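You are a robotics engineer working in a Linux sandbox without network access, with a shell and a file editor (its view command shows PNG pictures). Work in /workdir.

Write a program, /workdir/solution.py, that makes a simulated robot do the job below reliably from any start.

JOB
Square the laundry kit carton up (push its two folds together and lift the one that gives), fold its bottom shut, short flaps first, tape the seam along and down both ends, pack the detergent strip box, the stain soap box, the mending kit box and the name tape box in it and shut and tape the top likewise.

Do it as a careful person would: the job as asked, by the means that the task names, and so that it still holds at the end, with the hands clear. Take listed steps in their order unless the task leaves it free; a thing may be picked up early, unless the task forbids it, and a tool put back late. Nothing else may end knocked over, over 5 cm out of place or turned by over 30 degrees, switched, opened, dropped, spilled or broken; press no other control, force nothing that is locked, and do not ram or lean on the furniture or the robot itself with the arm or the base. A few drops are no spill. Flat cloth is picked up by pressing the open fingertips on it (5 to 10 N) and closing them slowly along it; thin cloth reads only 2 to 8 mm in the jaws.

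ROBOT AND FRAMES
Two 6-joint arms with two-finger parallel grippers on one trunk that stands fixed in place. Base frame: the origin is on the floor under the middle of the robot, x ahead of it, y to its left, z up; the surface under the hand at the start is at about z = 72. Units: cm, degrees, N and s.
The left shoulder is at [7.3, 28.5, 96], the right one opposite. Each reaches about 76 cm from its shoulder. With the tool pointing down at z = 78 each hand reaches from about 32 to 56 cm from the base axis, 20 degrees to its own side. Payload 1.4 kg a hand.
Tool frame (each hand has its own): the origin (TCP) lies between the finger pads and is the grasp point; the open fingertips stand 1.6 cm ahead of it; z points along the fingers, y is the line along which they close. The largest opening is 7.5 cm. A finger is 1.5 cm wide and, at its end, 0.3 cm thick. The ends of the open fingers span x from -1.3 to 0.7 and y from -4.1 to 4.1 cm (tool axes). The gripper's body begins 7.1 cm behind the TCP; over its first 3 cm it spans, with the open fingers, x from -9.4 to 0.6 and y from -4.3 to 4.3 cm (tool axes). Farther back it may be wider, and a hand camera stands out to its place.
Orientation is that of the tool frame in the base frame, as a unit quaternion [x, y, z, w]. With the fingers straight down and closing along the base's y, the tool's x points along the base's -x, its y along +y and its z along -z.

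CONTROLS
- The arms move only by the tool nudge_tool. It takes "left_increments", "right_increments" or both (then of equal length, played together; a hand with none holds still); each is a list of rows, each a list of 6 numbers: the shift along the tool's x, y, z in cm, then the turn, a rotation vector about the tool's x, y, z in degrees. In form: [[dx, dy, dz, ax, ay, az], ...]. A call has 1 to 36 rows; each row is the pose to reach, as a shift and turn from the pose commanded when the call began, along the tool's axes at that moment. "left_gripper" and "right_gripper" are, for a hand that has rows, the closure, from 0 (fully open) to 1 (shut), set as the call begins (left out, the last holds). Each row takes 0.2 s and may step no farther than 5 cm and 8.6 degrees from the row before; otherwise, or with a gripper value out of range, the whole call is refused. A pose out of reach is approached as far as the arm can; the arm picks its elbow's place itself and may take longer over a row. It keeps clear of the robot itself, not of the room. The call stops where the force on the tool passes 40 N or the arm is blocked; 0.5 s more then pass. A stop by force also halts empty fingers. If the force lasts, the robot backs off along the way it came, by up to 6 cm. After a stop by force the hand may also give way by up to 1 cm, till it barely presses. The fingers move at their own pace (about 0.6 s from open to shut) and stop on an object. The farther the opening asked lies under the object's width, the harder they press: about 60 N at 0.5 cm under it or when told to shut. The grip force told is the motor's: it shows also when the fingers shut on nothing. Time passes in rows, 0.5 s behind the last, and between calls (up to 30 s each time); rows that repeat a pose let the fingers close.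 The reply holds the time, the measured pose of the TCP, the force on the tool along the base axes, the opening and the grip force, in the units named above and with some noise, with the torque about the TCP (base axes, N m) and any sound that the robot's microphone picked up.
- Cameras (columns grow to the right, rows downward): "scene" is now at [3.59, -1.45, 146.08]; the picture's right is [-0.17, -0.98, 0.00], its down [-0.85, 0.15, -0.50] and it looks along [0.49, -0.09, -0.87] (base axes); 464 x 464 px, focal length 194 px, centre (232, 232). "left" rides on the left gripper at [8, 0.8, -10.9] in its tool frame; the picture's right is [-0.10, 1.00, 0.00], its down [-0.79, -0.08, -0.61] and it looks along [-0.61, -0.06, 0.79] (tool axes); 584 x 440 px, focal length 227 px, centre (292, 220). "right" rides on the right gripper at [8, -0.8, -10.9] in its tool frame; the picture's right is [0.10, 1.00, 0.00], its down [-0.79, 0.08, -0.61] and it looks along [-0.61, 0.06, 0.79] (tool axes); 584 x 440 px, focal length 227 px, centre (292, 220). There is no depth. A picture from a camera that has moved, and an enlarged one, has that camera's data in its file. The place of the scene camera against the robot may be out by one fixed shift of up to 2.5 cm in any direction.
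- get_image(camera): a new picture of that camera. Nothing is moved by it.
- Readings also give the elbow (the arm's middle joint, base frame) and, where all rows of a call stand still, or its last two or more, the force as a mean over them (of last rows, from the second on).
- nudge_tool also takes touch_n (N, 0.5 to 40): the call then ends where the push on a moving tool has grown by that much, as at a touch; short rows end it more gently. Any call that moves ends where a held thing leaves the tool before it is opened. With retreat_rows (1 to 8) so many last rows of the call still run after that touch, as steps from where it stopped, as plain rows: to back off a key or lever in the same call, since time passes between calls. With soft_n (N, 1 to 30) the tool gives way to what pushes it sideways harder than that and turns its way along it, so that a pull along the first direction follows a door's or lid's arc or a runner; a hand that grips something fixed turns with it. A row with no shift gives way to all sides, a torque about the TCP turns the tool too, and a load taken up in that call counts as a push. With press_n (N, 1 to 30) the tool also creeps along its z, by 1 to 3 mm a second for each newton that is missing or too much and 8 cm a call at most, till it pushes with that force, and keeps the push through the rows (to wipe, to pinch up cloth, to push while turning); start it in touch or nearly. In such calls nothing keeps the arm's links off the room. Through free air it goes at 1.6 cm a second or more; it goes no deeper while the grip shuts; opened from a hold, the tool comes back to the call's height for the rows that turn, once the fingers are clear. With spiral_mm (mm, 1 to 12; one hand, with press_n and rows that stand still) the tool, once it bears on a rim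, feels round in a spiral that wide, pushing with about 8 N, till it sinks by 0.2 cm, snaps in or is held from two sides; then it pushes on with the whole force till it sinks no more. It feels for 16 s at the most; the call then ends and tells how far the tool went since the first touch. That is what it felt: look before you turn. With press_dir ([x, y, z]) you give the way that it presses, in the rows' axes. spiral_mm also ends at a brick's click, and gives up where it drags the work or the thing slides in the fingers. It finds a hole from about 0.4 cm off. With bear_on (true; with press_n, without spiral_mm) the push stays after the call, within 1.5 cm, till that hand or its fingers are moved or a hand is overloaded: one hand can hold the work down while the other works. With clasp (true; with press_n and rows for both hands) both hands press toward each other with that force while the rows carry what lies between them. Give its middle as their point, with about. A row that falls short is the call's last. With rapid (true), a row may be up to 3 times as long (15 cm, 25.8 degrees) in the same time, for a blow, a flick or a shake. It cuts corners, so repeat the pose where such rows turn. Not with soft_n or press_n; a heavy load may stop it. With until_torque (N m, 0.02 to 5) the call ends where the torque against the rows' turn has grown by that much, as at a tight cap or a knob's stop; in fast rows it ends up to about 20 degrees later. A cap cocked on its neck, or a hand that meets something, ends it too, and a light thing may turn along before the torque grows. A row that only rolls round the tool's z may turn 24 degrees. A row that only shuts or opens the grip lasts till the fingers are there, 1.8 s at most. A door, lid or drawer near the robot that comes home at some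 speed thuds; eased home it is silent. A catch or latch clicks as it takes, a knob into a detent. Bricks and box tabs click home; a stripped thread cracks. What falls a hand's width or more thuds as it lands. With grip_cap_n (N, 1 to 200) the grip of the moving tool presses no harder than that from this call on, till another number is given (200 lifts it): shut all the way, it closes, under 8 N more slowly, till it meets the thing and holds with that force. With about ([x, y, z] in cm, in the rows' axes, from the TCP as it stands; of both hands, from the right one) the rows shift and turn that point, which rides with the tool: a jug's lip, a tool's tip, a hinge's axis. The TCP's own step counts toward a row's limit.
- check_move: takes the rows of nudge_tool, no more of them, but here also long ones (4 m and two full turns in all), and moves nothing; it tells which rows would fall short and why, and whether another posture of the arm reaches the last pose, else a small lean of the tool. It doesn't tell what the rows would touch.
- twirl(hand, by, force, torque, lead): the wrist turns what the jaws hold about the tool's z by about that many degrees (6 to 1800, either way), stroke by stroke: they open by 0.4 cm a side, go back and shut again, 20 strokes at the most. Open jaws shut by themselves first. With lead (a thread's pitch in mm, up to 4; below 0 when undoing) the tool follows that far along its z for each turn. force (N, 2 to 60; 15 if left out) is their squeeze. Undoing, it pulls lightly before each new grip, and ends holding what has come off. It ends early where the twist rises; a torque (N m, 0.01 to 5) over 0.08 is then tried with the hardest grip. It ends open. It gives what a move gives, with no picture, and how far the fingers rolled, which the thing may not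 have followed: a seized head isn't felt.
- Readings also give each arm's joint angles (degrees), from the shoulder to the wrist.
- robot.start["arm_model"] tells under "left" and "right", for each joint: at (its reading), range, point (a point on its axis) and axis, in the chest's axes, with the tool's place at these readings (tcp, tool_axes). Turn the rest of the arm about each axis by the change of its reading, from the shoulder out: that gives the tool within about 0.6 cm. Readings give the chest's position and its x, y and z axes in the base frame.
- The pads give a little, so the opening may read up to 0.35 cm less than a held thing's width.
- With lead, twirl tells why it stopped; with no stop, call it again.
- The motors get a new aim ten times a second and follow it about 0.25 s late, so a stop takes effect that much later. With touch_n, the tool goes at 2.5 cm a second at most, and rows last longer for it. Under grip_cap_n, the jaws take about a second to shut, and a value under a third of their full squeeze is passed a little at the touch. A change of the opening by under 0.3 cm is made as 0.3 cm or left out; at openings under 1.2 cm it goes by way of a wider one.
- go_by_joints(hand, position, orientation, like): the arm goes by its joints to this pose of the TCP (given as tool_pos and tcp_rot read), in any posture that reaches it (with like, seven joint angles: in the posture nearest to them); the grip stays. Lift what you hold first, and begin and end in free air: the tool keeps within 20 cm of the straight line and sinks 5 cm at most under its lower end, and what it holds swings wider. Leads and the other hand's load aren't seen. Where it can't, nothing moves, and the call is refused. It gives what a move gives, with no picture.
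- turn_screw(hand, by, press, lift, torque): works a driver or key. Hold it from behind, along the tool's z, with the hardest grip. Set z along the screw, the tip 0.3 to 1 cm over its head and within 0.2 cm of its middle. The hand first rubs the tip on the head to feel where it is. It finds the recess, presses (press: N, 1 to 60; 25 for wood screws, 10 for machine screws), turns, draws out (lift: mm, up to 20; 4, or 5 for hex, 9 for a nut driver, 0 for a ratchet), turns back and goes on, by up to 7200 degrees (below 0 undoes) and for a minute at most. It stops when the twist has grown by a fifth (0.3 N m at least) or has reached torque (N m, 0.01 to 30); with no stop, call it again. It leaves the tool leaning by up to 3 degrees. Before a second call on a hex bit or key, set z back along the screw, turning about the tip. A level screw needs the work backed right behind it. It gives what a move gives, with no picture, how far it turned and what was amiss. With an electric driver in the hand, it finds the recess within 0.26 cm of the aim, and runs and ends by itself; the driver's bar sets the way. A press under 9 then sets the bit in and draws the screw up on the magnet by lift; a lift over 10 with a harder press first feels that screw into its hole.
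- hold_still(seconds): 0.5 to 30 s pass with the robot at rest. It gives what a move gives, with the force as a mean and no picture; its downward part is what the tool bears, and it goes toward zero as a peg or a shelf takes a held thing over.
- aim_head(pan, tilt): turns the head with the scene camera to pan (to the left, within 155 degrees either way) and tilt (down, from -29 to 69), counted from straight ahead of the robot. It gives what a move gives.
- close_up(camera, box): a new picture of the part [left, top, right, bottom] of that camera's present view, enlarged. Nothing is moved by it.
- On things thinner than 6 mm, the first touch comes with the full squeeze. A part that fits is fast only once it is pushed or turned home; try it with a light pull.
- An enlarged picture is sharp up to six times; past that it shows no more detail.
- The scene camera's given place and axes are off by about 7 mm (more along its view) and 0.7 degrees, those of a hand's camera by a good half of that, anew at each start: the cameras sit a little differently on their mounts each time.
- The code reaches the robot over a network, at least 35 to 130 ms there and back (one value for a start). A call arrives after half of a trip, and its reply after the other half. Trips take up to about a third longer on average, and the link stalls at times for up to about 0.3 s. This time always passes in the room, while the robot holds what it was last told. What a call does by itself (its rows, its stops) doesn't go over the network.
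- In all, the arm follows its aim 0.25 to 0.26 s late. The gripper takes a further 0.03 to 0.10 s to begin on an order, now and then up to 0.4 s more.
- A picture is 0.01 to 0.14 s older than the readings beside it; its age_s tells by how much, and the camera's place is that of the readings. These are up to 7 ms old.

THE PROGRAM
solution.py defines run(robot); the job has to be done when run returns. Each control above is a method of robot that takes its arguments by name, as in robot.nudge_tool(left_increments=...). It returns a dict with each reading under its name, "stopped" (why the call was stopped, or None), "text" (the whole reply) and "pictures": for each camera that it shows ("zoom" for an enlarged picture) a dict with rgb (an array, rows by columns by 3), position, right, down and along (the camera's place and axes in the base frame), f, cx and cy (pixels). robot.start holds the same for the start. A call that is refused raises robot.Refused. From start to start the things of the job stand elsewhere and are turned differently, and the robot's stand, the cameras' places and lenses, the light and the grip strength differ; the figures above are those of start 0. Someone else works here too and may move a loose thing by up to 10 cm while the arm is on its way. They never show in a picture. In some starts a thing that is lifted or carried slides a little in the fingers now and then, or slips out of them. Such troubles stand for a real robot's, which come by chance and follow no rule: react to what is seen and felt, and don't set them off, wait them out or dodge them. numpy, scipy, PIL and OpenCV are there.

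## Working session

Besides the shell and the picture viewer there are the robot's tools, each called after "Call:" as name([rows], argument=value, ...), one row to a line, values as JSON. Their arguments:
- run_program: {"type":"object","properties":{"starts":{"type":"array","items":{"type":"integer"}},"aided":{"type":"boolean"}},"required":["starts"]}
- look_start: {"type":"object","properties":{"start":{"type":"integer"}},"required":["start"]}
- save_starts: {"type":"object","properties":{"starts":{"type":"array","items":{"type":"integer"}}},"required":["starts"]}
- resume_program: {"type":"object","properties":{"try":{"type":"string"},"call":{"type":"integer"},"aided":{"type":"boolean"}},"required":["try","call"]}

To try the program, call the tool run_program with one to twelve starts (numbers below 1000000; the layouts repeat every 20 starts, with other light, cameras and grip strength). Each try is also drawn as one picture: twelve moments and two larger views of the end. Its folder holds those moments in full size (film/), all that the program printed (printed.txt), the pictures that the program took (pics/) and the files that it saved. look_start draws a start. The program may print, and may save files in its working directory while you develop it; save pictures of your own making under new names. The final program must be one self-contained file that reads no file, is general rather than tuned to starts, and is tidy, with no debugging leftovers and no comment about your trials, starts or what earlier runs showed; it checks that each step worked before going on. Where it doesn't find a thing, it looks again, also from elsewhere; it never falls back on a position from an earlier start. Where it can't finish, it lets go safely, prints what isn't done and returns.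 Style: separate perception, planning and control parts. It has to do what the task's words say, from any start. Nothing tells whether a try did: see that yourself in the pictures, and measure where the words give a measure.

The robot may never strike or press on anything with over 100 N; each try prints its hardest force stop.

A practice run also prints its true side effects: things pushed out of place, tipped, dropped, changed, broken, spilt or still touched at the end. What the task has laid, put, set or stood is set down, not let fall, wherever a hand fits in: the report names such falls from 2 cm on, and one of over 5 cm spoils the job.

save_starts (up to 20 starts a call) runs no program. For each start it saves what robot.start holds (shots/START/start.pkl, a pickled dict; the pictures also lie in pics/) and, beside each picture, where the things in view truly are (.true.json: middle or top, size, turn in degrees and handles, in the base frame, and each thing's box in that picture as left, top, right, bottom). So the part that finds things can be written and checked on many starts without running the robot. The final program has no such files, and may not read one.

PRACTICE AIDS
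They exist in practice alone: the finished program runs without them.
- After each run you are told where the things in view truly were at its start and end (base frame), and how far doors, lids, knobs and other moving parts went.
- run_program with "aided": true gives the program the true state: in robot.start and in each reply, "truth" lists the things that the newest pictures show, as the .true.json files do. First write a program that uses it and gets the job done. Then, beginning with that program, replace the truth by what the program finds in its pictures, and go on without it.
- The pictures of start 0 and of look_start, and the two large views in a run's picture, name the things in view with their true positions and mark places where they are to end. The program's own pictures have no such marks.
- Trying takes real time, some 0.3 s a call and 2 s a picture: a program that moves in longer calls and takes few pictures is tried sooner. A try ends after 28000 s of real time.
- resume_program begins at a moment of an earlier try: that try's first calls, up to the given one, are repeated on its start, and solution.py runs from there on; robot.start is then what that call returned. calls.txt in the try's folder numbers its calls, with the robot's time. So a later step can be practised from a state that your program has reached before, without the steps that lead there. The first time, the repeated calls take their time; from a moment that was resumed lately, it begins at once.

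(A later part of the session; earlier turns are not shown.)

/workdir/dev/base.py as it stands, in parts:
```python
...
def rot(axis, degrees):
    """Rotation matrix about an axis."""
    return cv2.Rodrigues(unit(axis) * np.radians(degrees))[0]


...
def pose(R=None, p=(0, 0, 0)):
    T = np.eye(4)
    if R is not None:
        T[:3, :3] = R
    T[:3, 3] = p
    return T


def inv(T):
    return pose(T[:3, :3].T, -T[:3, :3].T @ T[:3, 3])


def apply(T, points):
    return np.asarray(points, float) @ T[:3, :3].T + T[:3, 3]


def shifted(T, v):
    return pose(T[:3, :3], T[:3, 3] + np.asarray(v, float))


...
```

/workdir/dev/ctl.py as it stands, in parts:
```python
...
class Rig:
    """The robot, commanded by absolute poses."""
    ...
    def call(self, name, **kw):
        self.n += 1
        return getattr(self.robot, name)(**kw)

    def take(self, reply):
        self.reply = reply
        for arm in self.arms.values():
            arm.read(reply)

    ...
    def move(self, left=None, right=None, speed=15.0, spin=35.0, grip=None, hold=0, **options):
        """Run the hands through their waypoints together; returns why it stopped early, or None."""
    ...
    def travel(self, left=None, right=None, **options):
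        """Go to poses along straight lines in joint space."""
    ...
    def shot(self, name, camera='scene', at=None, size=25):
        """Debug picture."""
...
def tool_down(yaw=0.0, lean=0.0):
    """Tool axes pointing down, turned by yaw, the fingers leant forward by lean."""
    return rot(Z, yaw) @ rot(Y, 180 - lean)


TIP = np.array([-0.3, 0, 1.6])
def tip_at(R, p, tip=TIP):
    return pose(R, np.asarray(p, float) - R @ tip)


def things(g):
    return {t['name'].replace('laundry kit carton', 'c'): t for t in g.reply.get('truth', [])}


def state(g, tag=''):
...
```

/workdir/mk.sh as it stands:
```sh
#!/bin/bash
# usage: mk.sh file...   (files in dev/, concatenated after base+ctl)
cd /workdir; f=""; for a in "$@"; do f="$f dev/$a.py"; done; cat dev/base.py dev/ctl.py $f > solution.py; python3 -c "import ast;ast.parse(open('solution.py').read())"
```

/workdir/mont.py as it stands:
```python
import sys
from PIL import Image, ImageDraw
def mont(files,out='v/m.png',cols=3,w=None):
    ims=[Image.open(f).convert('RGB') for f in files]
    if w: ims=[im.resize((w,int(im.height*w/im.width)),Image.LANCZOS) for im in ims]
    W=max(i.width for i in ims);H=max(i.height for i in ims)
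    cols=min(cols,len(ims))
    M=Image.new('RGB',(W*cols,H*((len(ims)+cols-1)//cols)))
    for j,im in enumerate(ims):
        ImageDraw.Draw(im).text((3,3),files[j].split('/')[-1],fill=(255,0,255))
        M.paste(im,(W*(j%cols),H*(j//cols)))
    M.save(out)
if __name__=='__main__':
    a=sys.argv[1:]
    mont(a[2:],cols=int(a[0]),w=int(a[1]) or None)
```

Call:
run_program(starts=[12], aided=true)

```text
start 12: the program ran to its end; ended at 55 s after 38 calls; force stops 0; side effects: lk board is still touched; picture: runs/009_start12/film.png
truly, at the start (base frame, cm): laundry kit carton middle [35.5, -9.1, 73.1], turned -90.0 degrees; detergent strip box middle [50.0, 8.8, 74.3], turned 51.0 degrees; laundry kit carton inside top [31.1, -9.1, 80.7], turned -90.0 degrees; stain soap box middle [32.1, 20.1, 74.4], turned -87.0 degrees; mending kit box middle [44.4, 24.6, 74.0], turned 5.0 degrees; name tape box middle [24.0, 15.4, 74.1], turned -93.0 degrees; laundry kit carton front bottom flap middle [26.6, -9.1, 73.1], turned to 0.0 degrees (shut 90.0, open 0.0); laundry kit carton left bottom flap middle [27.0, -5.6, 73.7], turned to 0.0 degrees (shut 90.0, open 0.0); laundry kit carton left wall middle [35.5, -5.5, 73.7], turned to 2.0 degrees (shut 90.0, open 0.0); black work board middle [36.5, -17.6, 72.4], turned -90.0 degrees; laundry kit carton back wall middle [35.5, -24.0, 74.0], turned to 178.0 degrees (shut 90.0, open 0.0); laundry kit carton back bottom flap middle [26.7, -24.1, 74.0], turned to 0.0 degrees (shut 90.0, open 0.0); laundry kit carton left top flap middle [44.0, -5.5, 73.7], turned to 0.0 degrees (shut 90.0, open 0.0); laundry kit carton front top flap middle [44.4, -9.0, 73.1], turned to 0.0 degrees (shut 90.0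, open 0.0); laundry kit carton right bottom flap middle [27.1, -27.6, 73.3], turned to -0.0 degrees (shut 90.0, open 0.0); laundry kit carton right wall middle [35.6, -27.6, 73.3], turned to 2.0 degrees (shut 90.0, open 0.0)
truly, at the end (base frame, cm): laundry kit carton middle [35.5, -9.1, 73.1], turned -90.0 degrees; detergent strip box middle [50.0, 8.8, 74.3], turned 51.0 degrees; laundry kit carton inside top [31.1, -9.1, 80.7], turned -90.0 degrees; stain soap box middle [32.1, 20.1, 74.4], turned -87.0 degrees; mending kit box middle [44.4, 24.6, 74.0], turned 5.0 degrees; name tape box middle [24.0, 15.4, 74.1], turned -93.0 degrees; laundry kit carton right wall middle [35.5, -27.6, 73.3], turned to 2.0 degrees (shut 90.0, open 0.0); laundry kit carton left wall middle [35.5, -5.6, 73.7], turned to 2.0 degrees (shut 90.0, open 0.0); laundry kit carton left bottom flap middle [27.0, -5.6, 73.7], turned to 0.0 degrees (shut 90.0, open 0.0); laundry kit carton back wall middle [35.5, -24.1, 74.0], turned to 178.0 degrees (shut 90.0, open 0.0); laundry kit carton left top flap middle [44.0, -5.6, 73.7], turned to 0.0 degrees (shut 90.0, open 0.0); laundry kit carton right bottom flap middle [27.0, -27.6, 73.3], turned to -0.0 degrees (shut 90.0, open 0.0); red tape gun middle [36.9, -50.5, 75.8], turned 0.0 degrees; laundry kit carton back top flap middle [44.4, -24.1, 74.0], turned to 0.0 degrees (shut 90.0, open 0.0); laundry kit carton back bottom flap middle [26.6, -24.1, 74.0], turned to 0.0 degrees (shut 90.0, open 0.0); laundry kit carton front bottom flap middle [26.6, -9.1, 73.1], turned to -0.0 degrees (shut 90.0, open 0.0)
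truly, parts that move: laundry kit carton front bottom flap turns from 90 (shut) to 0 (open) degrees: 0 at the start, 0 to 0 on the way, -0 at the end; laundry kit carton left bottom flap turns from 90 (shut) to 0 (open) degrees: 0 at the start, 0 to 0 on the way, 0 at the end; laundry kit carton left wall turns from 90 (shut) to 0 (open) degrees: 2 at the start, 2 to 2 on the way, 2 at the end; laundry kit carton back wall turns from 90 (shut) to 0 (open) degrees: 178 at the start, 178 to 178 on the way, 178 at the end; laundry kit carton back bottom flap turns from 90 (shut) to 0 (open) degrees: 0 at the start, 0 to 0 on the way, 0 at the end; laundry kit carton left top flap turns from 90 (shut) to 0 (open) degrees: 0 at the start, 0 to 0 on the way, 0 at the end; laundry kit carton front top flap turns from 90 (shut) to 0 (open) degrees: 0 at the start, 0 to 0 on the way, 0 at the end; laundry kit carton right bottom flap turns from 90 (shut) to 0 (open) degrees: -0 at the start, -0 to -0 on the way, -0 at the end
 R[ -0.06 -20.9    0.89] FL[0.2 6.5 5.1] FR[ 0.2 -0.7 -1. ] C[35.5, -9.3, 73.1] yaw-90.0 tilt0 Lw=2
>> h=0.75 L[-0.15 11.55  0.64] R[ -0.14 -25.64   1.33] FL[ 1.7 -0.5  0.8] FR[ 1.1 -0.9  0.5] C[35.5, -9.3, 73.1] yaw-90.0 tilt0 Lw=2
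>> h=0.75 L[-0.15 11.56  0.64] R[ -0.06 -25.01   1.31] FL[ 0.8 -0.1 -0.2] FR[ 0.3 -0.7 -1.4] C[35.5, -9.3, 73.1] yaw-90.0 tilt0 Lw=2
>> h=0.75 L[-0.3  11.4   0.59] R[ -0.15 -24.34   1.2 ] FL[-0.8  1.2  1.1] FR[ 1.4 -0.1 -1. ] C[35.5, -9.3, 73.1] yaw-90.0 tilt0 Lw=2
>> h=0.75 L[-0.3  11.27  0.62] R[ -0.14 -23.79   1.19] FL[1.3 1.5 2.2] FR[ 0.5 -0.7 -0.5] C[35.5, -9.3, 73.1] yaw-90.0 tilt0 Lw=2
>> h=0.75 L[-0.31 11.14  0.61] R[ -0.14 -23.2    1.28] FL[1.  4.1 4.4] FR[ 0.1 -0.9 -0.8] C[35.5, -9.3, 73.1] yaw-90.0 tilt0 Lw=2
>> h=0.75 L[-0.27 10.85  0.6 ] R[ -0.05 -22.64   1.23] FL[-0.1  2.2  3.2] FR[ 0.4 -0.9 -0.8] C[35.5, -9.3, 73.1] yaw-90.0 tilt0 Lw=2
>> h=0.75 L[-0.26 10.54  0.58] R[ -0.04 -22.06   1.22] FL[-0.2  4.5  5.4] FR[-0.2  0.6 -1. ] C[35.5, -9.3, 73.1] yaw-90.0 tilt0 Lw=2
>> h=0.75 L[-0.25 10.24  0.58] R[-2.000e-02 -2.138e+01  1.190e+00] FL[-0.4  4.   5.1] FR[ 1.1  0.1 -0.8] C[35.5, -9.3, 73.1] yaw-90.0 tilt0 Lw=2
>> h=0.75 L[-0.28  9.97  0.6 ] R[-2.000e-02 -2.083e+01  1.170e+00] FL[-0.7  5.3  5.3] FR[ 1.5 -0.5 -0.4] C[35.6, -9.4, 73.1] yaw-90.0 tilt0 Lw=2
>> h=0.15 L[-0.14 11.65  0.62] R[ -0.06 -25.74   0.64] FL[ 1.8 -1.   0.7] FR[ 0.8 -0.7 -0.3] C[35.5, -8.7, 73.2] yaw-90.0 tilt1 Lw=2
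>> h=0.15 L[-0.14 11.67  0.62] R[ -0.04 -25.12   0.64] FL[ 0.1 -0.3  1.1] FR[-0.1 -1.6 -0.2] C[35.5, -8.5, 73.3] yaw-90.0 tilt1 Lw=2
>> h=0.15 L[-0.27 11.51  0.61] R[ -0.03 -24.47   0.68] FL[-0.9  1.4  1.5] FR[ 0.7 -1.5 -0.7] C[35.5, -8.5, 73.2] yaw-90.0 tilt1 Lw=2
>> h=0.15 L[-0.29 11.35  0.61] R[ -0.09 -23.88   0.68] FL[-0.2  2.8  3.7] FR[ 0.4  0.5 -0.4] C[35.5, -8.5, 73.2] yaw-90.0 tilt1 Lw=2
>> h=0.15 L[-0.32 11.01  0.64] R[ -0.1  -23.33   0.67] FL[0.3 0.3 0.7] FR[ 0.6 -1.1 -0.5] C[35.5, -8.5, 73.2] yaw-90.0 tilt1 Lw=2
>> h=0.15 L[-0.31 10.84  0.6 ] R[ -0.12 -22.72   0.67] FL[0.3 3.2 2.7] FR[ 0.  -1.  -0.8] C[35.5, -8.5, 73.3] yaw-90.0 tilt1 Lw=2
>> h=0.15 L[-0.3  10.68  0.58] R[ -0.16 -22.15   0.66] FL[-0.6  4.3  5.4] FR[ 1.2 -1.  -1.2] C[35.5, -8.6, 73.3] yaw-90.0 tilt1 Lw=2
>> h=0.15 L[-0.29 10.43  0.58] R[ -0.16 -21.59   0.66] FL[0.  6.4 6.8] FR[ 1.3 -0.9 -0.2] C[35.5, -8.8, 73.3] yaw-90.0 tilt1 Lw=2
>> h=0.15 L[-0.29 10.17  0.61] R[ -0.11 -20.96   0.65] FL[0.5 5.8 6.2] FR[ 0.7 -1.5 -0.2] C[35.5, -9.1, 73.3] yaw-90.0 tilt1 Lw=2
```

```bash
cd /workdir; D=$(ls -d runs/*|tail -1); head -16 $D/printed.txt | cut -c1-170; python3 mont.py 2 0 $D/s?.png
```

```text
#1 t=3.0 L p=[35.3, 3.8, 78.1] e=[0.07, 0.02, 0.07] r=[0.5, -0.3, -0.0] F=[-0.5, 1.0, 0.3] w=0.0 R p=[35.3, -37.5, 78.4] e=[0.07, -0.02, 0.2] r=[-0.4, 0.3, -0.1] F=[-0.5,
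#2 t=5.7 L p=[35.0, 3.8, 74.6] e=[-0.16, 0.01, 0.0] r=[-0.4, 0.5, -0.2] F=[0.9, 0.0, 0.5] w=0.0 | STOP stopped in row 11 (left hand): touch
[-0.17 11.8   0.62]
#3 t=8.6 R p=[35.2, -37.4, 74.8] e=[-0.02, 0.08, 0.0] r=[-0.2, 0.4, -0.2] F=[-0.3, 0.6, -0.5] w=0.0 | STOP stopped in row 12 (right hand): touch
[ -0.03 -27.43   0.55]
>> h=0.45 L[-0.19 11.81  0.54] R[ -0.12 -25.59   0.9 ] FL[-0.5  1.8  2.7] FR[-0.4 -0.1 -1.3] C[35.5, -9.1, 73.1] yaw-90.0 tilt0 Lw=2
>> h=0.45 L[-0.19 11.81  0.54] R[ -0.04 -25.02   0.92] FL[-1.1  1.   2.6] FR[ 0.9 -1.4  0. ] C[35.5, -9.1, 73.1] yaw-90.0 tilt0 Lw=2
>> h=0.45 L[-0.17 11.68  0.52] R[-2.000e-02 -2.438e+01  9.400e-01] FL[0.1 4.2 4.5] FR[ 0.6  0.3 -0.6] C[35.5, -9.1, 73.1] yaw-90.0 tilt0 Lw=2
>> h=0.45 L[-0.33 11.24  0.55] R[ -0.04 -23.74   0.85] FL[-1.2  3.8  4.4] FR[ 1.3 -0.9 -0.2] C[35.5, -9.1, 73.1] yaw-90.0 tilt0 Lw=2
>> h=0.45 L[-0.29 11.09  0.6 ] R[ -0.07 -23.21   0.91] FL[-0.8  4.1  3.6] FR[ 0.9 -1.  -0.8] C[35.5, -9.1, 73.1] yaw-90.0 tilt0 Lw=2
>> h=0.45 L[-0.33 10.68  0.62] R[ -0.1  -22.66   0.88] FL[0.  1.8 0.8] FR[ 0.6 -0.8 -0.7] C[35.5, -9.1, 73.1] yaw-90.0 tilt0 Lw=2
>> h=0.45 L[-0.36 10.54  0.6 ] R[ -0.06 -22.03   0.9 ] FL[0.1 3.3 4.5] FR[ 0.5 -0.3 -0.1] C[35.5, -9.1, 73.1] yaw-90.0 tilt0 Lw=2
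>> h=0.45 L[-0.35 10.25  0.6 ] R[ -0.1  -21.48   0.89] FL[0.4 5.2 4.5] FR[ 1.4 -1.1 -0.5] C[35.5, -9.1, 73.1] yaw-90.0 tilt0 Lw=2
>> h=0.45 L[-0.33 10.05  0.61] R[ -0.06 -20.9    0.89] FL[0.2 6.5 5.1] FR[ 0.2 -0.7 -1. ] C[35.5, -9.3, 73.1] yaw-90.0 tilt0 Lw=2
>> h=0.75 L[-0.15 11.55  0.64] R[ -0.14 -25.64   1.33] FL[ 1.7 -0.5  0.8] FR[ 1.1 -0.9  0.5] C[35.5, -9.3, 73.1] yaw-90.0 tilt0 Lw=2
>> h=0.75 L[-0.15 11.56  0.64] R[ -0.06 -25.01   1.31] FL[ 0.8 -0.1 -0.2] FR[ 0.3 -0.7 -1.4] C[35.5, -9.3, 73.1] yaw-90.0 tilt0 Lw=2
```

View /workdir/v/m.png

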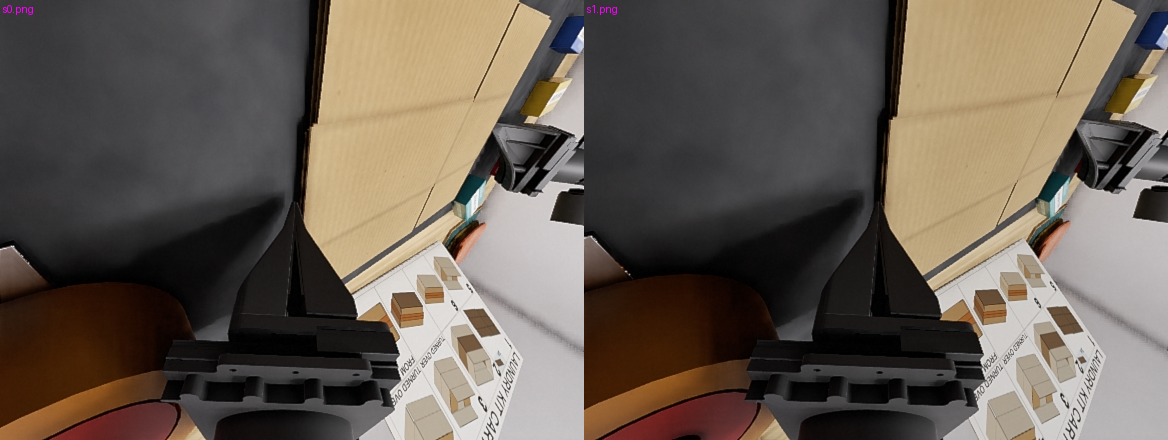

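```bash
cd /workdir; cat > dev/e3.py <<'E'

def run(robot):
    g=Rig(robot); R=g.right; L=g.left
    np.set_printoptions(precision=2,suppress=True)
    c=things(g)['c']; B=pose(rot(Z,c['yaw']+90),[*c['centre'][:2],72.9])   # front wall centre
    D=tool_down()
    lp=lambda y,z,lean=28: B@tip_at(rot(X,-lean)@D,[0,y,z])
    rp=lambda y,z,lean=8: B@tip_at(rot(X,lean)@D,[0,y,z])
    tip=lambda a: apply(inv(B)@a.pose,TIP).round(2)
    g.travel(left=lp(11.8,4),right=rp(-27.5,4),grip={'left':1,'right':1})
    g.move(left=lp(11.8,-2),speed=2,touch_n=8); print(tip(L))
    zl=tip(L)[2]
    g.move(right=rp(-27.5,-2),speed=2,touch_n=8); print(tip(R))
    zr=tip(R)[2]
    g.shot('s0','right')
    g.VERBOSE=False
    h=0.2
    g.move(left=lp(11.8,zl-.2),right=rp(-27.5,zr+h),speed=3,hold=2)
    for k in range(14):
        a=things(g)['c left wall']['now']
        g.move(left=lp(11.8-0.25*max(0,k-1),zl-.2),right=rp(-25.5+k*0.6,zr+h+15*np.sin(np.radians(a-2))+max(0,k-3)*0.15),speed=3,hold=2)
        state(g,f'L{tip(L)} R{tip(R)} FL{L.force} FR{R.force} {things(g)["c left wall"]["now"]}')
        if abs(R.force[1])>24 or things(g)['c left wall']['now']>25: break
    g.shot('s1','right');g.shot('s2','left')
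E
./mk.sh e3
```

```text
(no output)
```

Call:
run_program(starts=[12], aided=true)

```text
start 12: the program ran to its end; ended at 29 s after 21 calls; force stops 0; side effects: lk board is still touched; lk carton is still touched; lk carton back is still touched; lk carton left is still touched; picture: runs/010_start12/film.png
truly, at the start (base frame, cm): laundry kit carton middle [35.5, -9.1, 73.1], turned -90.0 degrees; detergent strip box middle [50.0, 8.8, 74.3], turned 51.0 degrees; laundry kit carton inside top [31.1, -9.1, 80.7], turned -90.0 degrees; stain soap box middle [32.1, 20.1, 74.4], turned -87.0 degrees; mending kit box middle [44.4, 24.6, 74.0], turned 5.0 degrees; name tape box middle [24.0, 15.4, 74.1], turned -93.0 degrees; laundry kit carton front bottom flap middle [26.6, -9.1, 73.1], turned to 0.0 degrees (shut 90.0, open 0.0); laundry kit carton left bottom flap middle [27.0, -5.6, 73.7], turned to 0.0 degrees (shut 90.0, open 0.0); laundry kit carton left wall middle [35.5, -5.5, 73.7], turned to 2.0 degrees (shut 90.0, open 0.0); black work board middle [36.5, -17.6, 72.4], turned -90.0 degrees; laundry kit carton back wall middle [35.5, -24.0, 74.0], turned to 178.0 degrees (shut 90.0, open 0.0); laundry kit carton back bottom flap middle [26.7, -24.1, 74.0], turned to 0.0 degrees (shut 90.0, open 0.0); laundry kit carton left top flap middle [44.0, -5.5, 73.7], turned to 0.0 degrees (shut 90.0, open 0.0); laundry kit carton front top flap middle [44.4, -9.0, 73.1], turned to 0.0 degrees (shut 90.0, open 0.0); laundry kit carton right bottom flap middle [27.1, -27.6, 73.3], turned to -0.0 degrees (shut 90.0, open 0.0); laundry kit carton right wall middle [35.6, -27.6, 73.3], turned to 2.0 degrees (shut 90.0, open 0.0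)
truly, at the end (base frame, cm): laundry kit carton middle [35.8, -7.3, 73.1], turned -90.0 degrees; detergent strip box middle [50.3, 9.5, 74.3], turned 53.0 degrees; laundry kit carton inside top [31.3, -7.3, 80.7], turned -90.0 degrees; stain soap box middle [32.1, 20.1, 74.4], turned -87.0 degrees; mending kit box middle [44.4, 24.6, 74.0], turned 5.0 degrees; name tape box middle [24.0, 15.4, 74.1], turned -93.0 degrees; laundry kit carton left wall middle [35.7, -3.4, 75.7], turned to 17.9 degrees (shut 90.0, open 0.0); laundry kit carton right wall middle [35.8, -25.5, 75.4], turned to 17.9 degrees (shut 90.0, open 0.0); laundry kit carton back wall middle [35.8, -21.6, 78.1], turned to 162.1 degrees (shut 90.0, open 0.0); laundry kit carton left bottom flap middle [27.3, -3.4, 75.7], turned to 0.0 degrees (shut 90.0, open 0.0); laundry kit carton right bottom flap middle [27.4, -25.5, 75.4], turned to -0.0 degrees (shut 90.0, open 0.0); laundry kit carton left top flap middle [44.2, -3.4, 75.7], turned to 0.0 degrees (shut 90.0, open 0.0); laundry kit carton back bottom flap middle [26.9, -21.6, 78.1], turned to 0.0 degrees (shut 90.0, open 0.0); laundry kit carton back top flap middle [44.7, -21.5, 78.1], turned to 0.0 degrees (shut 90.0, open 0.0); laundry kit carton front bottom flap middle [26.9, -7.4, 73.1], turned to 0.0 degrees (shut 90.0, open 0.0); laundry kit carton front top flap middle [44.6, -7.3, 73.1], turned to 0.1 degrees (shut 90.0, open 0.0)
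truly, parts that move: laundry kit carton front bottom flap turns from 90 (shut) to 0 (open) degrees: 0 at the start, 0 to 0 on the way, 0 at the end; laundry kit carton left bottom flap turns from 90 (shut) to 0 (open) degrees: 0 at the start, 0 to 0 on the way, 0 at the end; laundry kit carton left wall turns from 90 (shut) to 0 (open) degrees: 2 at the start, 2 to 17.9 on the way, 17.9 at the end; laundry kit carton back wall turns from 90 (shut) to 0 (open) degrees: 178 at the start, 162.1 to 178 on the way, 162.1 at the end; laundry kit carton back bottom flap turns from 90 (shut) to 0 (open) degrees: 0 at the start, 0 to 0 on the way, 0 at the end; laundry kit carton left top flap turns from 90 (shut) to 0 (open) degrees: 0 at the start, 0 to 0 on the way, 0 at the end; laundry kit carton front top flap turns from 90 (shut) to 0 (open) degrees: 0 at the start, 0 to 0.1 on the way, 0.1 at the end; laundry kit carton right bottom flap turns from 90 (shut) to 0 (open) degrees: -0 at the start, -0 to -0 on the way, -0 at the end
#1 t=2.6 L p=[35.4, 3.6, 78.4] e=[0.22, 0.1, 0.04] r=[0.5, -0.2, 0.2] F=[-0.6, 1.2, 0.3] w=0.0 R p=[35.2, -36.8, 78.7] e=[0.0, 0.06, 0.19] r=[-0.5, 0.3, -0.4] F=[0.1, 0.0, 0.3] w=0.0
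#2 t=5.5 L p=[35.2, 3.6, 74.8] e=[0.0, 0.1, 0.01] r=[-0.2, 0.3, 0.2] F=[1.8, 1.3, 3.0] w=0.0 | STOP stopped in row 12 (left hand): touch
[-0.   11.89  0.49]
#3 t=8.8 R p=[35.2, -36.8, 74.3] e=[0.01, 0.01, -0.0] r=[-0.4, 0.3, -0.6] F=[0.6, 0.0, -0.6] w=0.0 | STOP stopped in row 14 (right hand): touch
[  0.   -27.5   -0.19]
>> L[-0.04 11.9   0.45] R[ -0.   -26.11  -0.16] FL[0.3 0.7 2.1] FR[ 1.7 -3.   1.9] 2.0 C[35.5, -8.8, 73.1] yaw-90.0 tilt0 Lw=2
>> L[-0.04 11.9   0.46] R[  0.04 -25.44  -0.18] FL[-0.3  1.2  3.2] FR[-0.1 -1.8  0.3] 2.0 C[35.6, -8.2, 73.1] yaw-90.0 tilt0 Lw=2
>> L[-0.05 11.85  0.43] R[ -0.   -24.78  -0.15] FL[0.2 3.6 3.9] FR[ 0.7 -1.7 -0.2] 2.0 C[35.7, -7.5, 73.1] yaw-90.0 tilt0 Lw=2
>> L[-0.08 11.79  0.39] R[  0.01 -24.61  -0.19] FL[-0.6  6.6  8.6] FR[ 1.6 -4.7  3.5] 2.0 C[35.7, -7.4, 73.1] yaw-90.0 tilt0 Lw=2
>> L[-0.12 11.75  0.38] R[  0.02 -24.54  -0.14] FL[ 0.6  8.1 11.5] FR[ 0.9 -6.4  0.1] 2.0 C[35.7, -7.4, 73.1] yaw-90.0 tilt0 Lw=2
>> L[-0.13 11.74  0.39] R[  0.02 -24.48  -0.03] FL[ 2.  10.8 11.9] FR[ 0.1 -8.2 -0.9] 2.0 C[35.7, -7.4, 73.1] yaw-90.0 tilt0 Lw=2
>> L[-0.13 11.72  0.36] R[  0.08 -24.43   0.09] FL[ 1.2 10.5 12.8] FR[ 0.2 -9.5 -0.3] 2.0 C[35.7, -7.4, 73.1] yaw-90.0 tilt0 Lw=2
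>> L[-0.16 11.67  0.32] R[  0.17 -24.38   0.24] FL[ 1.2 11.5 13.6] FR[  0.6 -11.5  -0.1] 2.0 C[35.7, -7.4, 73.1] yaw-90.0 tilt0 Lw=2
>> L[-0.18 11.64  0.3 ] R[  0.26 -24.32   0.46] FL[ 2.3 13.9 16.9] FR[  0.6 -13.2  -0.2] 2.0 C[35.7, -7.4, 73.2] yaw-90.0 tilt1 Lw=2
>> L[-0.18 11.66  0.27] R[  0.33 -24.22   0.61] FL[ 2.3 15.9 21.3] FR[  0.5 -15.8  -0.2] 2.0 C[35.7, -7.3, 73.2] yaw-90.0 tilt1 Lw=2
>> L[-0.21 11.64  0.26] R[  0.45 -24.11   0.77] FL[ 3.4 16.5 20.9] FR[  0.3 -18.2  -0.4] 4.8 C[35.8, -7.3, 73.1] yaw-90.0 tilt0 Lw=5
>> L[-0.23 11.61  0.23] R[  0.44 -23.96   1.65] FL[ 3.  17.9 22.9] FR[  0.4 -19.7   1.6] 8.2 C[35.8, -7.3, 73.1] yaw-90.0 tilt0 Lw=8
>> L[-0.22 11.58  0.23] R[  0.49 -23.73   2.76] FL[ 3.9 18.9 23.1] FR[  0.1 -21.6   2. ] 12.5 C[35.8, -7.3, 73.1] yaw-90.0 tilt0 Lw=12
>> L[-0.24 11.55  0.21] R[  0.48 -23.35   4.13] FL[ 3.6 21.  24.7] FR[  1.3 -22.4   3.7] 17.9 C[35.8, -7.3, 73.1] yaw-90.0 tilt0 Lw=18
```

```bash
cd /workdir; cat > dev/e3.py <<'E'

def run(robot):
    g=Rig(robot); R=g.right; L=g.left
    np.set_printoptions(precision=1,suppress=True)
    c=things(g)['c']; B=pose(rot(Z,c['yaw']+90),[*c['centre'][:2],72.9])   # front wall centre
    D=tool_down()
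    lp=lambda y,z,lean=28: B@tip_at(rot(X,-lean)@D,[0,y,z])
    rp=lambda y,z,lean=8: B@tip_at(rot(X,lean)@D,[0,y,z])
    tip=lambda a: apply(inv(B)@a.pose,TIP).round(2)[1:]
    g.VERBOSE=False
    g.travel(left=lp(11.0,4),right=rp(-27.5,4),grip={'left':1,'right':1})
    g.move(left=lp(11.0,-2),speed=2,touch_n=8)
    zl=tip(L)[1]
    g.move(right=rp(-27.5,-2),speed=2,touch_n=8)
    zr=tip(R)[1]
    g.move(left=lp(11,zl-.2),right=rp(-27.5,zr+.2),speed=3,hold=2)
    st=lambda tag: state(g,f'{tag} L{tip(L)} R{tip(R)} FL{L.force} FR{R.force}')
    g.move(left=lp(9.3,zl-.2),right=rp(-20.5,zr+.6),speed=3,hold=2); st('push')
    g.shot('s0','right')
    for a,ex,lean in ((8,5.2,28),(16,5.2,28),(25,4.5,28),(35,3.5,28),(50,2.5,28),(65,2,28),(80,1.5,30),(90,1.5,36),(100,1.5,44)):
        y=-10.3-15*np.cos(np.radians(a))+ex; z=15*np.sin(np.radians(a))-0.5-min(a,60)/60*1.5
        g.move(left=lp(9.3+min(a,50)/50*1.2,zl-.2,lean),right=rp(y,zr+z+.2),speed=5,hold=2); st(f'a={a}')
    g.shot('s1','right');g.shot('s2','left')
    for k in range(4):
        g.move(right=shifted(R.aim,[0,-3,0]),speed=5,hold=2); st('back')
    g.take(g.call('hold_still',seconds=5)); st('5s')
    g.take(g.call('hold_still',seconds=20)); st('25s')
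    g.shot('s3','right')
E
./mk.sh e3
```

```text
(no output)
```

Call:
run_program(starts=[12], aided=true)

```text
start 12: the program ran to its end; ended at 60 s after 24 calls; force stops 0; side effects: lk board is still touched; lk carton right is still touched; lk carton left is still touched; picture: runs/011_start12/film.png
truly, at the start (base frame, cm): laundry kit carton middle [35.5, -9.1, 73.1], turned -90.0 degrees; detergent strip box middle [50.0, 8.8, 74.3], turned 51.0 degrees; laundry kit carton inside top [31.1, -9.1, 80.7], turned -90.0 degrees; stain soap box middle [32.1, 20.1, 74.4], turned -87.0 degrees; mending kit box middle [44.4, 24.6, 74.0], turned 5.0 degrees; name tape box middle [24.0, 15.4, 74.1], turned -93.0 degrees; laundry kit carton front bottom flap middle [26.6, -9.1, 73.1], turned to 0.0 degrees (shut 90.0, open 0.0); laundry kit carton left bottom flap middle [27.0, -5.6, 73.7], turned to 0.0 degrees (shut 90.0, open 0.0); laundry kit carton left wall middle [35.5, -5.5, 73.7], turned to 2.0 degrees (shut 90.0, open 0.0); black work board middle [36.5, -17.6, 72.4], turned -90.0 degrees; laundry kit carton back wall middle [35.5, -24.0, 74.0], turned to 178.0 degrees (shut 90.0, open 0.0); laundry kit carton back bottom flap middle [26.7, -24.1, 74.0], turned to 0.0 degrees (shut 90.0, open 0.0); laundry kit carton left top flap middle [44.0, -5.5, 73.7], turned to 0.0 degrees (shut 90.0, open 0.0); laundry kit carton front top flap middle [44.4, -9.0, 73.1], turned to 0.0 degrees (shut 90.0, open 0.0); laundry kit carton right bottom flap middle [27.1, -27.6, 73.3], turned to -0.0 degrees (shut 90.0, open 0.0); laundry kit carton right wall middle [35.6, -27.6, 73.3], turned to 2.0 degrees (shut 90.0, open 0.0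)
truly, at the end (base frame, cm): detergent strip box middle [50.2, 9.0, 74.3], turned 52.0 degrees; laundry kit carton left wall middle [35.6, -0.9, 80.0], turned to 60.6 degrees (shut 90.0, open 0.0); laundry kit carton right wall middle [35.5, -23.2, 79.7], turned to 60.6 degrees (shut 90.0, open 0.0); laundry kit carton left top flap middle [44.1, -1.0, 79.9], turned to 1.4 degrees (shut 90.0, open 0.0); laundry kit carton left bottom flap middle [27.1, -0.9, 80.0], turned to 0.0 degrees (shut 90.0, open 0.0); laundry kit carton back wall middle [35.5, -15.8, 86.6], turned to 119.4 degrees (shut 90.0, open 0.0); laundry kit carton right bottom flap middle [27.0, -23.2, 79.7], turned to -0.0 degrees (shut 90.0, open 0.0); laundry kit carton back bottom flap middle [26.7, -15.7, 86.6], turned to 0.0 degrees (shut 90.0, open 0.0); laundry kit carton back top flap middle [44.4, -15.8, 86.5], turned to 0.0 degrees (shut 90.0, open 0.0); laundry kit carton front bottom flap middle [26.6, -8.3, 73.2], turned to 0.0 degrees (shut 90.0, open 0.0); black work board middle [36.5, -17.6, 72.4], turned -90.0 degrees; red tape gun middle [36.9, -50.6, 75.8], turned 0.0 degrees; carton leaflet middle [71.5, -7.6, 85.3], turned -100.0 degrees
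truly, parts that move: laundry kit carton front bottom flap turns from 90 (shut) to 0 (open) degrees: 0 at the start, 0 to 0 on the way, 0 at the end; laundry kit carton left bottom flap turns from 90 (shut) to 0 (open) degrees: 0 at the start, 0 to 0 on the way, 0 at the end; laundry kit carton left wall turns from 90 (shut) to 0 (open) degrees: 2 at the start, 2 to 106.4 on the way, 60.6 at the end; laundry kit carton back wall turns from 90 (shut) to 0 (open) degrees: 178 at the start, 73.6 to 178 on the way, 119.4 at the end; laundry kit carton back bottom flap turns from 90 (shut) to 0 (open) degrees: 0 at the start, 0 to 0 on the way, 0 at the end; laundry kit carton left top flap turns from 90 (shut) to 0 (open) degrees: 0 at the start, 0 to 2.9 on the way, 1.4 at the end; laundry kit carton front top flap turns from 90 (shut) to 0 (open) degrees: 0 at the start, 0 to 0 on the way, 0 at the end; laundry kit carton right bottom flap turns from 90 (shut) to 0 (open) degrees: -0 at the start, -0 to -0 on the way, -0 at the end
>> push L[10.7  0.4] R[-25.1   0.1] FL[ 2.2 12.6 14.6] FR[  0.4 -17.7  -1.1] C[35.6, -8.3, 73.1] yaw-90.0 tilt0 Lw=2
>> a=8 L[10.8  0.4] R[-25.    1.1] FL[ 1.4 10.9 13.2] FR[ -0.3 -18.5  -0.2] C[35.6, -8.3, 73.1] yaw-90.0 tilt0 Lw=6
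>> a=16 L[10.8  0.3] R[-24.6   3.1] FL[ 3.2  9.8 14.7] FR[  0.2 -20.5   1.8] C[35.6, -8.2, 73.1] yaw-90.0 tilt0 Lw=13
>> a=25 L[10.9  0.4] R[-24.1   5. ] FL[ 1.8  7.3 12.1] FR[  1.4 -15.7   2.9] C[35.6, -8.2, 73.1] yaw-90.0 tilt0 Lw=21
>> a=35 L[10.9  0.4] R[-23.2   7.1] FL[ 1.7  7.6 11.8] FR[  1.9 -12.4   3.6] C[35.6, -8.3, 73.1] yaw-90.0 tilt0 Lw=30
>> a=50 L[11.   0.4] R[-21.4   9.5] FL[1.4 4.9 6.8] FR[  1.8 -11.9   6.9] C[35.6, -8.3, 73.1] yaw-90.0 tilt0 Lw=41
>> a=65 L[11.   0.4] R[-19.   11.7] FL[1.7 6.2 7.4] FR[  2.3 -15.2  15.4] C[35.6, -8.3, 73.1] yaw-90.0 tilt0 Lw=54
>> a=80 L[11.1  0.4] R[-16.1  13.3] FL[1.5 5.4 7.4] FR[  4.  -13.7  25. ] C[35.6, -8.3, 73.1] yaw-90.0 tilt0 Lt=1 Lw=66
>> a=90 L[11.1  0.4] R[-9.3 12.8] FL[ 1.4  7.4 10.8] FR[-1.2 -2.3  1.1] C[35.5, -8.3, 73.3] yaw-90.0 tilt1 Lt=2 Lw=95
>> a=100 L[11.2  0.5] R[-6.7 12.5] FL[ 0.8 10.1 10.5] FR[-0.5 -1.3  0.4] C[35.5, -8.3, 73.3] yaw-90.0 tilt1 Lt=3 Lw=106
>> back L[11.2  0.5] R[-9.4 12.5] FL[ 0.1 10.3  9.7] FR[ 1.1 -0.4 -0.7] C[35.5, -8.3, 73.2] yaw-90.0 tilt1 Lt=1 Lw=95
>> back L[11.2  0.5] R[-12.3  12.4] FL[ 1.1  9.7 10.5] FR[ 0.9 -0.2  0. ] C[35.5, -8.3, 73.2] yaw-91.0 tilt1 Lt=1 Lw=84
>> back L[11.1  0.5] R[-15.3  12.5] FL[0.5 7.9 8.3] FR[ 1.3 -0.8  0.3] C[35.5, -8.3, 73.3] yaw-90.0 tilt1 Lt=1 Lw=72
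>> back L[11.1  0.5] R[-18.2  12.5] FL[-0.2  7.4  7.7] FR[ 0.5 -0.2 -1. ] C[35.5, -8.3, 73.1] yaw-90.0 tilt0 Lt=1 Lw=61
>> 5s L[11.1  0.5] R[-18.2  12.5] FL[0.7 9.7 9.9] FR[-0.1  0.4  0.2] C[35.5, -8.3, 73.1] yaw-90.0 tilt0 Lt=1 Lw=61
>> 25s L[11.   0.5] R[-18.2  12.6] FL[0.5 9.  9.5] FR[-0.5 -0.8  0. ] C[35.5, -8.4, 73.1] yaw-90.0 tilt0 Lt=1 Lw=61
```

```bash
cd /workdir; cat > dev/e5.py <<'E'

def run(robot):
    print(robot.start.keys(), robot.start['pictures'].keys())
    import os; print(os.getcwd(), os.path.exists('/workdir/shots/1/start.pkl'))
    g=Rig(robot); R=g.right; L=g.left
    np.set_printoptions(precision=1,suppress=True)
    g.VERBOSE=False
    st=lambda tag: state(g,f'{tag} FL{L.force} FR{R.force}')
    g.shot('s3','right')
    for k in range(4):
        g.move(right=shifted(R.aim,[0,-3,0]),speed=5,hold=2); st('back')
    g.take(g.call('hold_still',seconds=20)); st('25s')
    g.move(left=shifted(L.aim,[0,2,6]),speed=5,hold=2); st('back')
    g.shot('s4','right')
E
./mk.sh e5; tail -2 runs/011_start12/calls.txt
```

```text
23 60.1 s hold_still
24 60.1 s get_image
```

Call:
resume_program(try="011_start12", call=24, aided=true)

```text
start 12: the program ran to its end; ended at 89 s after 8 calls; force stops 0; side effects: none; picture: runs/012_start12/film.png
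truly, at the start (base frame, cm): laundry kit carton middle [35.5, -9.1, 73.1], turned -90.0 degrees; detergent strip box middle [50.0, 8.8, 74.3], turned 51.0 degrees; laundry kit carton inside top [31.1, -9.1, 80.7], turned -90.0 degrees; stain soap box middle [32.1, 20.1, 74.4], turned -87.0 degrees; mending kit box middle [44.4, 24.6, 74.0], turned 5.0 degrees; name tape box middle [24.0, 15.4, 74.1], turned -93.0 degrees; laundry kit carton front bottom flap middle [26.6, -9.1, 73.1], turned to 0.0 degrees (shut 90.0, open 0.0); laundry kit carton left bottom flap middle [27.0, -5.6, 73.7], turned to 0.0 degrees (shut 90.0, open 0.0); laundry kit carton left wall middle [35.5, -5.5, 73.7], turned to 2.0 degrees (shut 90.0, open 0.0); black work board middle [36.5, -17.6, 72.4], turned -90.0 degrees; laundry kit carton back wall middle [35.5, -24.0, 74.0], turned to 178.0 degrees (shut 90.0, open 0.0); laundry kit carton back bottom flap middle [26.7, -24.1, 74.0], turned to 0.0 degrees (shut 90.0, open 0.0); laundry kit carton left top flap middle [44.0, -5.5, 73.7], turned to 0.0 degrees (shut 90.0, open 0.0); laundry kit carton front top flap middle [44.4, -9.0, 73.1], turned to 0.0 degrees (shut 90.0, open 0.0); laundry kit carton right bottom flap middle [27.1, -27.6, 73.3], turned to -0.0 degrees (shut 90.0, open 0.0); laundry kit carton right wall middle [35.6, -27.6, 73.3], turned to 2.0 degrees (shut 90.0, open 0.0)
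truly, at the end (base frame, cm): laundry kit carton middle [35.4, -8.5, 73.1], turned -90.0 degrees; detergent strip box middle [50.2, 9.0, 74.3], turned 52.0 degrees; laundry kit carton inside top [31.0, -8.6, 80.7], turned -90.0 degrees; stain soap box middle [32.1, 20.1, 74.4], turned -87.0 degrees; mending kit box middle [44.4, 24.5, 74.0], turned 5.0 degrees; name tape box middle [24.0, 15.4, 74.1], turned -93.0 degrees; laundry kit carton left wall middle [35.4, -2.8, 78.7], turned to 44.6 degrees (shut 90.0, open 0.0); laundry kit carton left top flap middle [43.9, -2.8, 78.6], turned to 1.4 degrees (shut 90.0, open 0.0); laundry kit carton left bottom flap middle [26.9, -2.8, 78.7], turned to 0.0 degrees (shut 90.0, open 0.0); laundry kit carton right wall middle [35.5, -25.0, 78.4], turned to 44.6 degrees (shut 90.0, open 0.0); red tape gun middle [36.9, -50.6, 75.8], turned 0.0 degrees; laundry kit carton front top flap middle [44.3, -8.5, 73.1], turned to 0.0 degrees (shut 90.0, open 0.0); laundry kit carton front bottom flap middle [26.5, -8.6, 73.1], turned to -0.0 degrees (shut 90.0, open 0.0); laundry kit carton right bottom flap middle [27.0, -25.1, 78.4], turned to -0.0 degrees (shut 90.0, open 0.0); laundry kit carton right top flap middle [44.0, -25.0, 78.4], turned to -0.0 degrees (shut 90.0, open 0.0); laundry kit carton back wall middle [35.5, -19.2, 84.0], turned to 135.4 degrees (shut 90.0, open 0.0)
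truly, parts that move: laundry kit carton front bottom flap turns from 90 (shut) to 0 (open) degrees: 0 at the start, 0 to 0 on the way, -0 at the end; laundry kit carton left bottom flap turns from 90 (shut) to 0 (open) degrees: 0 at the start, 0 to 0 on the way, 0 at the end; laundry kit carton left wall turns from 90 (shut) to 0 (open) degrees: 2 at the start, 2 to 106.4 on the way, 44.6 at the end; laundry kit carton back wall turns from 90 (shut) to 0 (open) degrees: 178 at the start, 73.6 to 178 on the way, 135.4 at the end; laundry kit carton back bottom flap turns from 90 (shut) to 0 (open) degrees: 0 at the start, 0 to 0 on the way, 0 at the end; laundry kit carton left top flap turns from 90 (shut) to 0 (open) degrees: 0 at the start, 0 to 2.9 on the way, 1.4 at the end; laundry kit carton front top flap turns from 90 (shut) to 0 (open) degrees: 0 at the start, 0 to 0 on the way, 0 at the end; laundry kit carton right bottom flap turns from 90 (shut) to 0 (open) degrees: -0 at the start, -0 to -0 on the way, -0 at the end
dict_keys(['stopped', 'text', 't', 'left_tool_pos', 'left_tcp_rot', 'left_wrist_force', 'left_torque', 'left_width', 'left_finger_force', 'left_joint angles', 'left_elbow', 'right_tool_pos', 'right_tcp_rot', 'right_wrist_force', 'right_torque', 'right_width', 'right_finger_force', 'right_joint angles', 'right_elbow', 'chest position', 'chest axes', 'taken', 'truth', 'pictures', 'arm_model']) dict_keys(['right'])
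/workdir/runs/012_start12 True
>> back FL[0.4 6.9 7.8] FR[-1.1  0.3  0.4] C[35.5, -8.4, 73.1] yaw-90.0 tilt0 Lt=1 Lw=46
>> back FL[0.5 8.2 7.6] FR[-1.   0.1 -0.2] C[35.5, -8.4, 73.1] yaw-90.0 tilt0 Lt=1 Lw=46
>> back FL[-0.1  7.   8.2] FR[-0.6  0.6 -1. ] C[35.5, -8.4, 73.1] yaw-90.0 tilt0 Lt=1 Lw=46
>> back FL[1.4 7.4 8.6] FR[-1.8 -0.3  0.3] C[35.5, -8.4, 73.1] yaw-90.0 tilt0 Lt=1 Lw=46
>> 25s FL[0.5 6.8 8.2] FR[-0.2  0.1  0.3] C[35.5, -8.4, 73.1] yaw-90.0 tilt0 Lt=1 Lw=46
>> back FL[ 0.7 -0.2 -0.2] FR[0.  0.4 0.6] C[35.4, -8.5, 73.1] yaw-90.0 tilt0 Lt=1 Lw=45
```

```bash
cd /workdir; cat > dev/e5.py <<'E'

def run(robot):
    g=Rig(robot); R=g.right; L=g.left
    np.set_printoptions(precision=1,suppress=True)
    g.VERBOSE=False
    B=pose(None,[35.4,-8.5,72.9])
    D=tool_down()
    lp=lambda y,z,lean=28: B@tip_at(rot(X,-lean)@D,[0,y,z])
    rp=lambda y,z,lean=8: B@tip_at(rot(X,lean)@D,[0,y,z])
    tip=lambda a: apply(inv(B)@a.pose,TIP).round(2)[1:]
    st=lambda tag: state(g,f'{tag} L{tip(L)} R{tip(R)} FL{L.force} FR{R.force}')
    def corner(a,inset=0.6):
        c=np.array([-11-15*np.cos(np.radians(a)),.3+15*np.sin(np.radians(a))]); h=np.radians(a/2)
        lean=min(55,90-a/2); d=np.array([np.sin(np.radians(lean)),-np.cos(np.radians(lean))])
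        depth=min(2.5,1.6/np.tan(h))
        return rp(*(c+d*(depth+inset)),lean)
    g.move(right=rp(-35,18,40),left=lp(13,3),grip={'right':0.57})
    g.move(left=lp(12,0.65)); g.move(left=lp(0,0.65),speed=6); st('shift')
    c=things(g).get('c'); B=pose(None,[35.4,-20.3,72.9])
    g.move(left=lp(11.2,0.1,35))
    g.move(right=corner(45,-5)); g.move(right=corner(45,0)); st('cage')
    g.shot('s0','right')
    g.move(right=[corner(a) for a in range(50,100,5)],left=[lp(11.2,.1,35+i) for i in range(10)],speed=6); st('95')
    g.move(right=corner(100,1.2)); st('100')
    g.move(left=lp(16,2,45)); g.move(left=lp(30,14,20)); st('left away')
    lo=100
    for hi in (125,145,160,172):
        g.move(right=[corner(a,1.0) for a in range(lo,hi+1,3)],speed=6,hold=2); st(f'{hi}')
        g.shot(f's{hi}','right')
        g.move(right=[corner(a,0.8) for a in range(hi,84,-3)],speed=6,hold=2); st(f'back 85')
        lo=85
        g.move(right=corner(85,-1.5),speed=6,hold=2); st(f'off')
        g.move(right=corner(85,1.0),speed=6,hold=2)
    g.move(right=corner(85,-6),speed=6,hold=2); st(f'off')
    g.shot('s4','right')
E
./mk.sh e5; tail -2 runs/012_start12/calls.txt
```

```text
31 89.4 s nudge_tool
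32 89.5 s get_image
```

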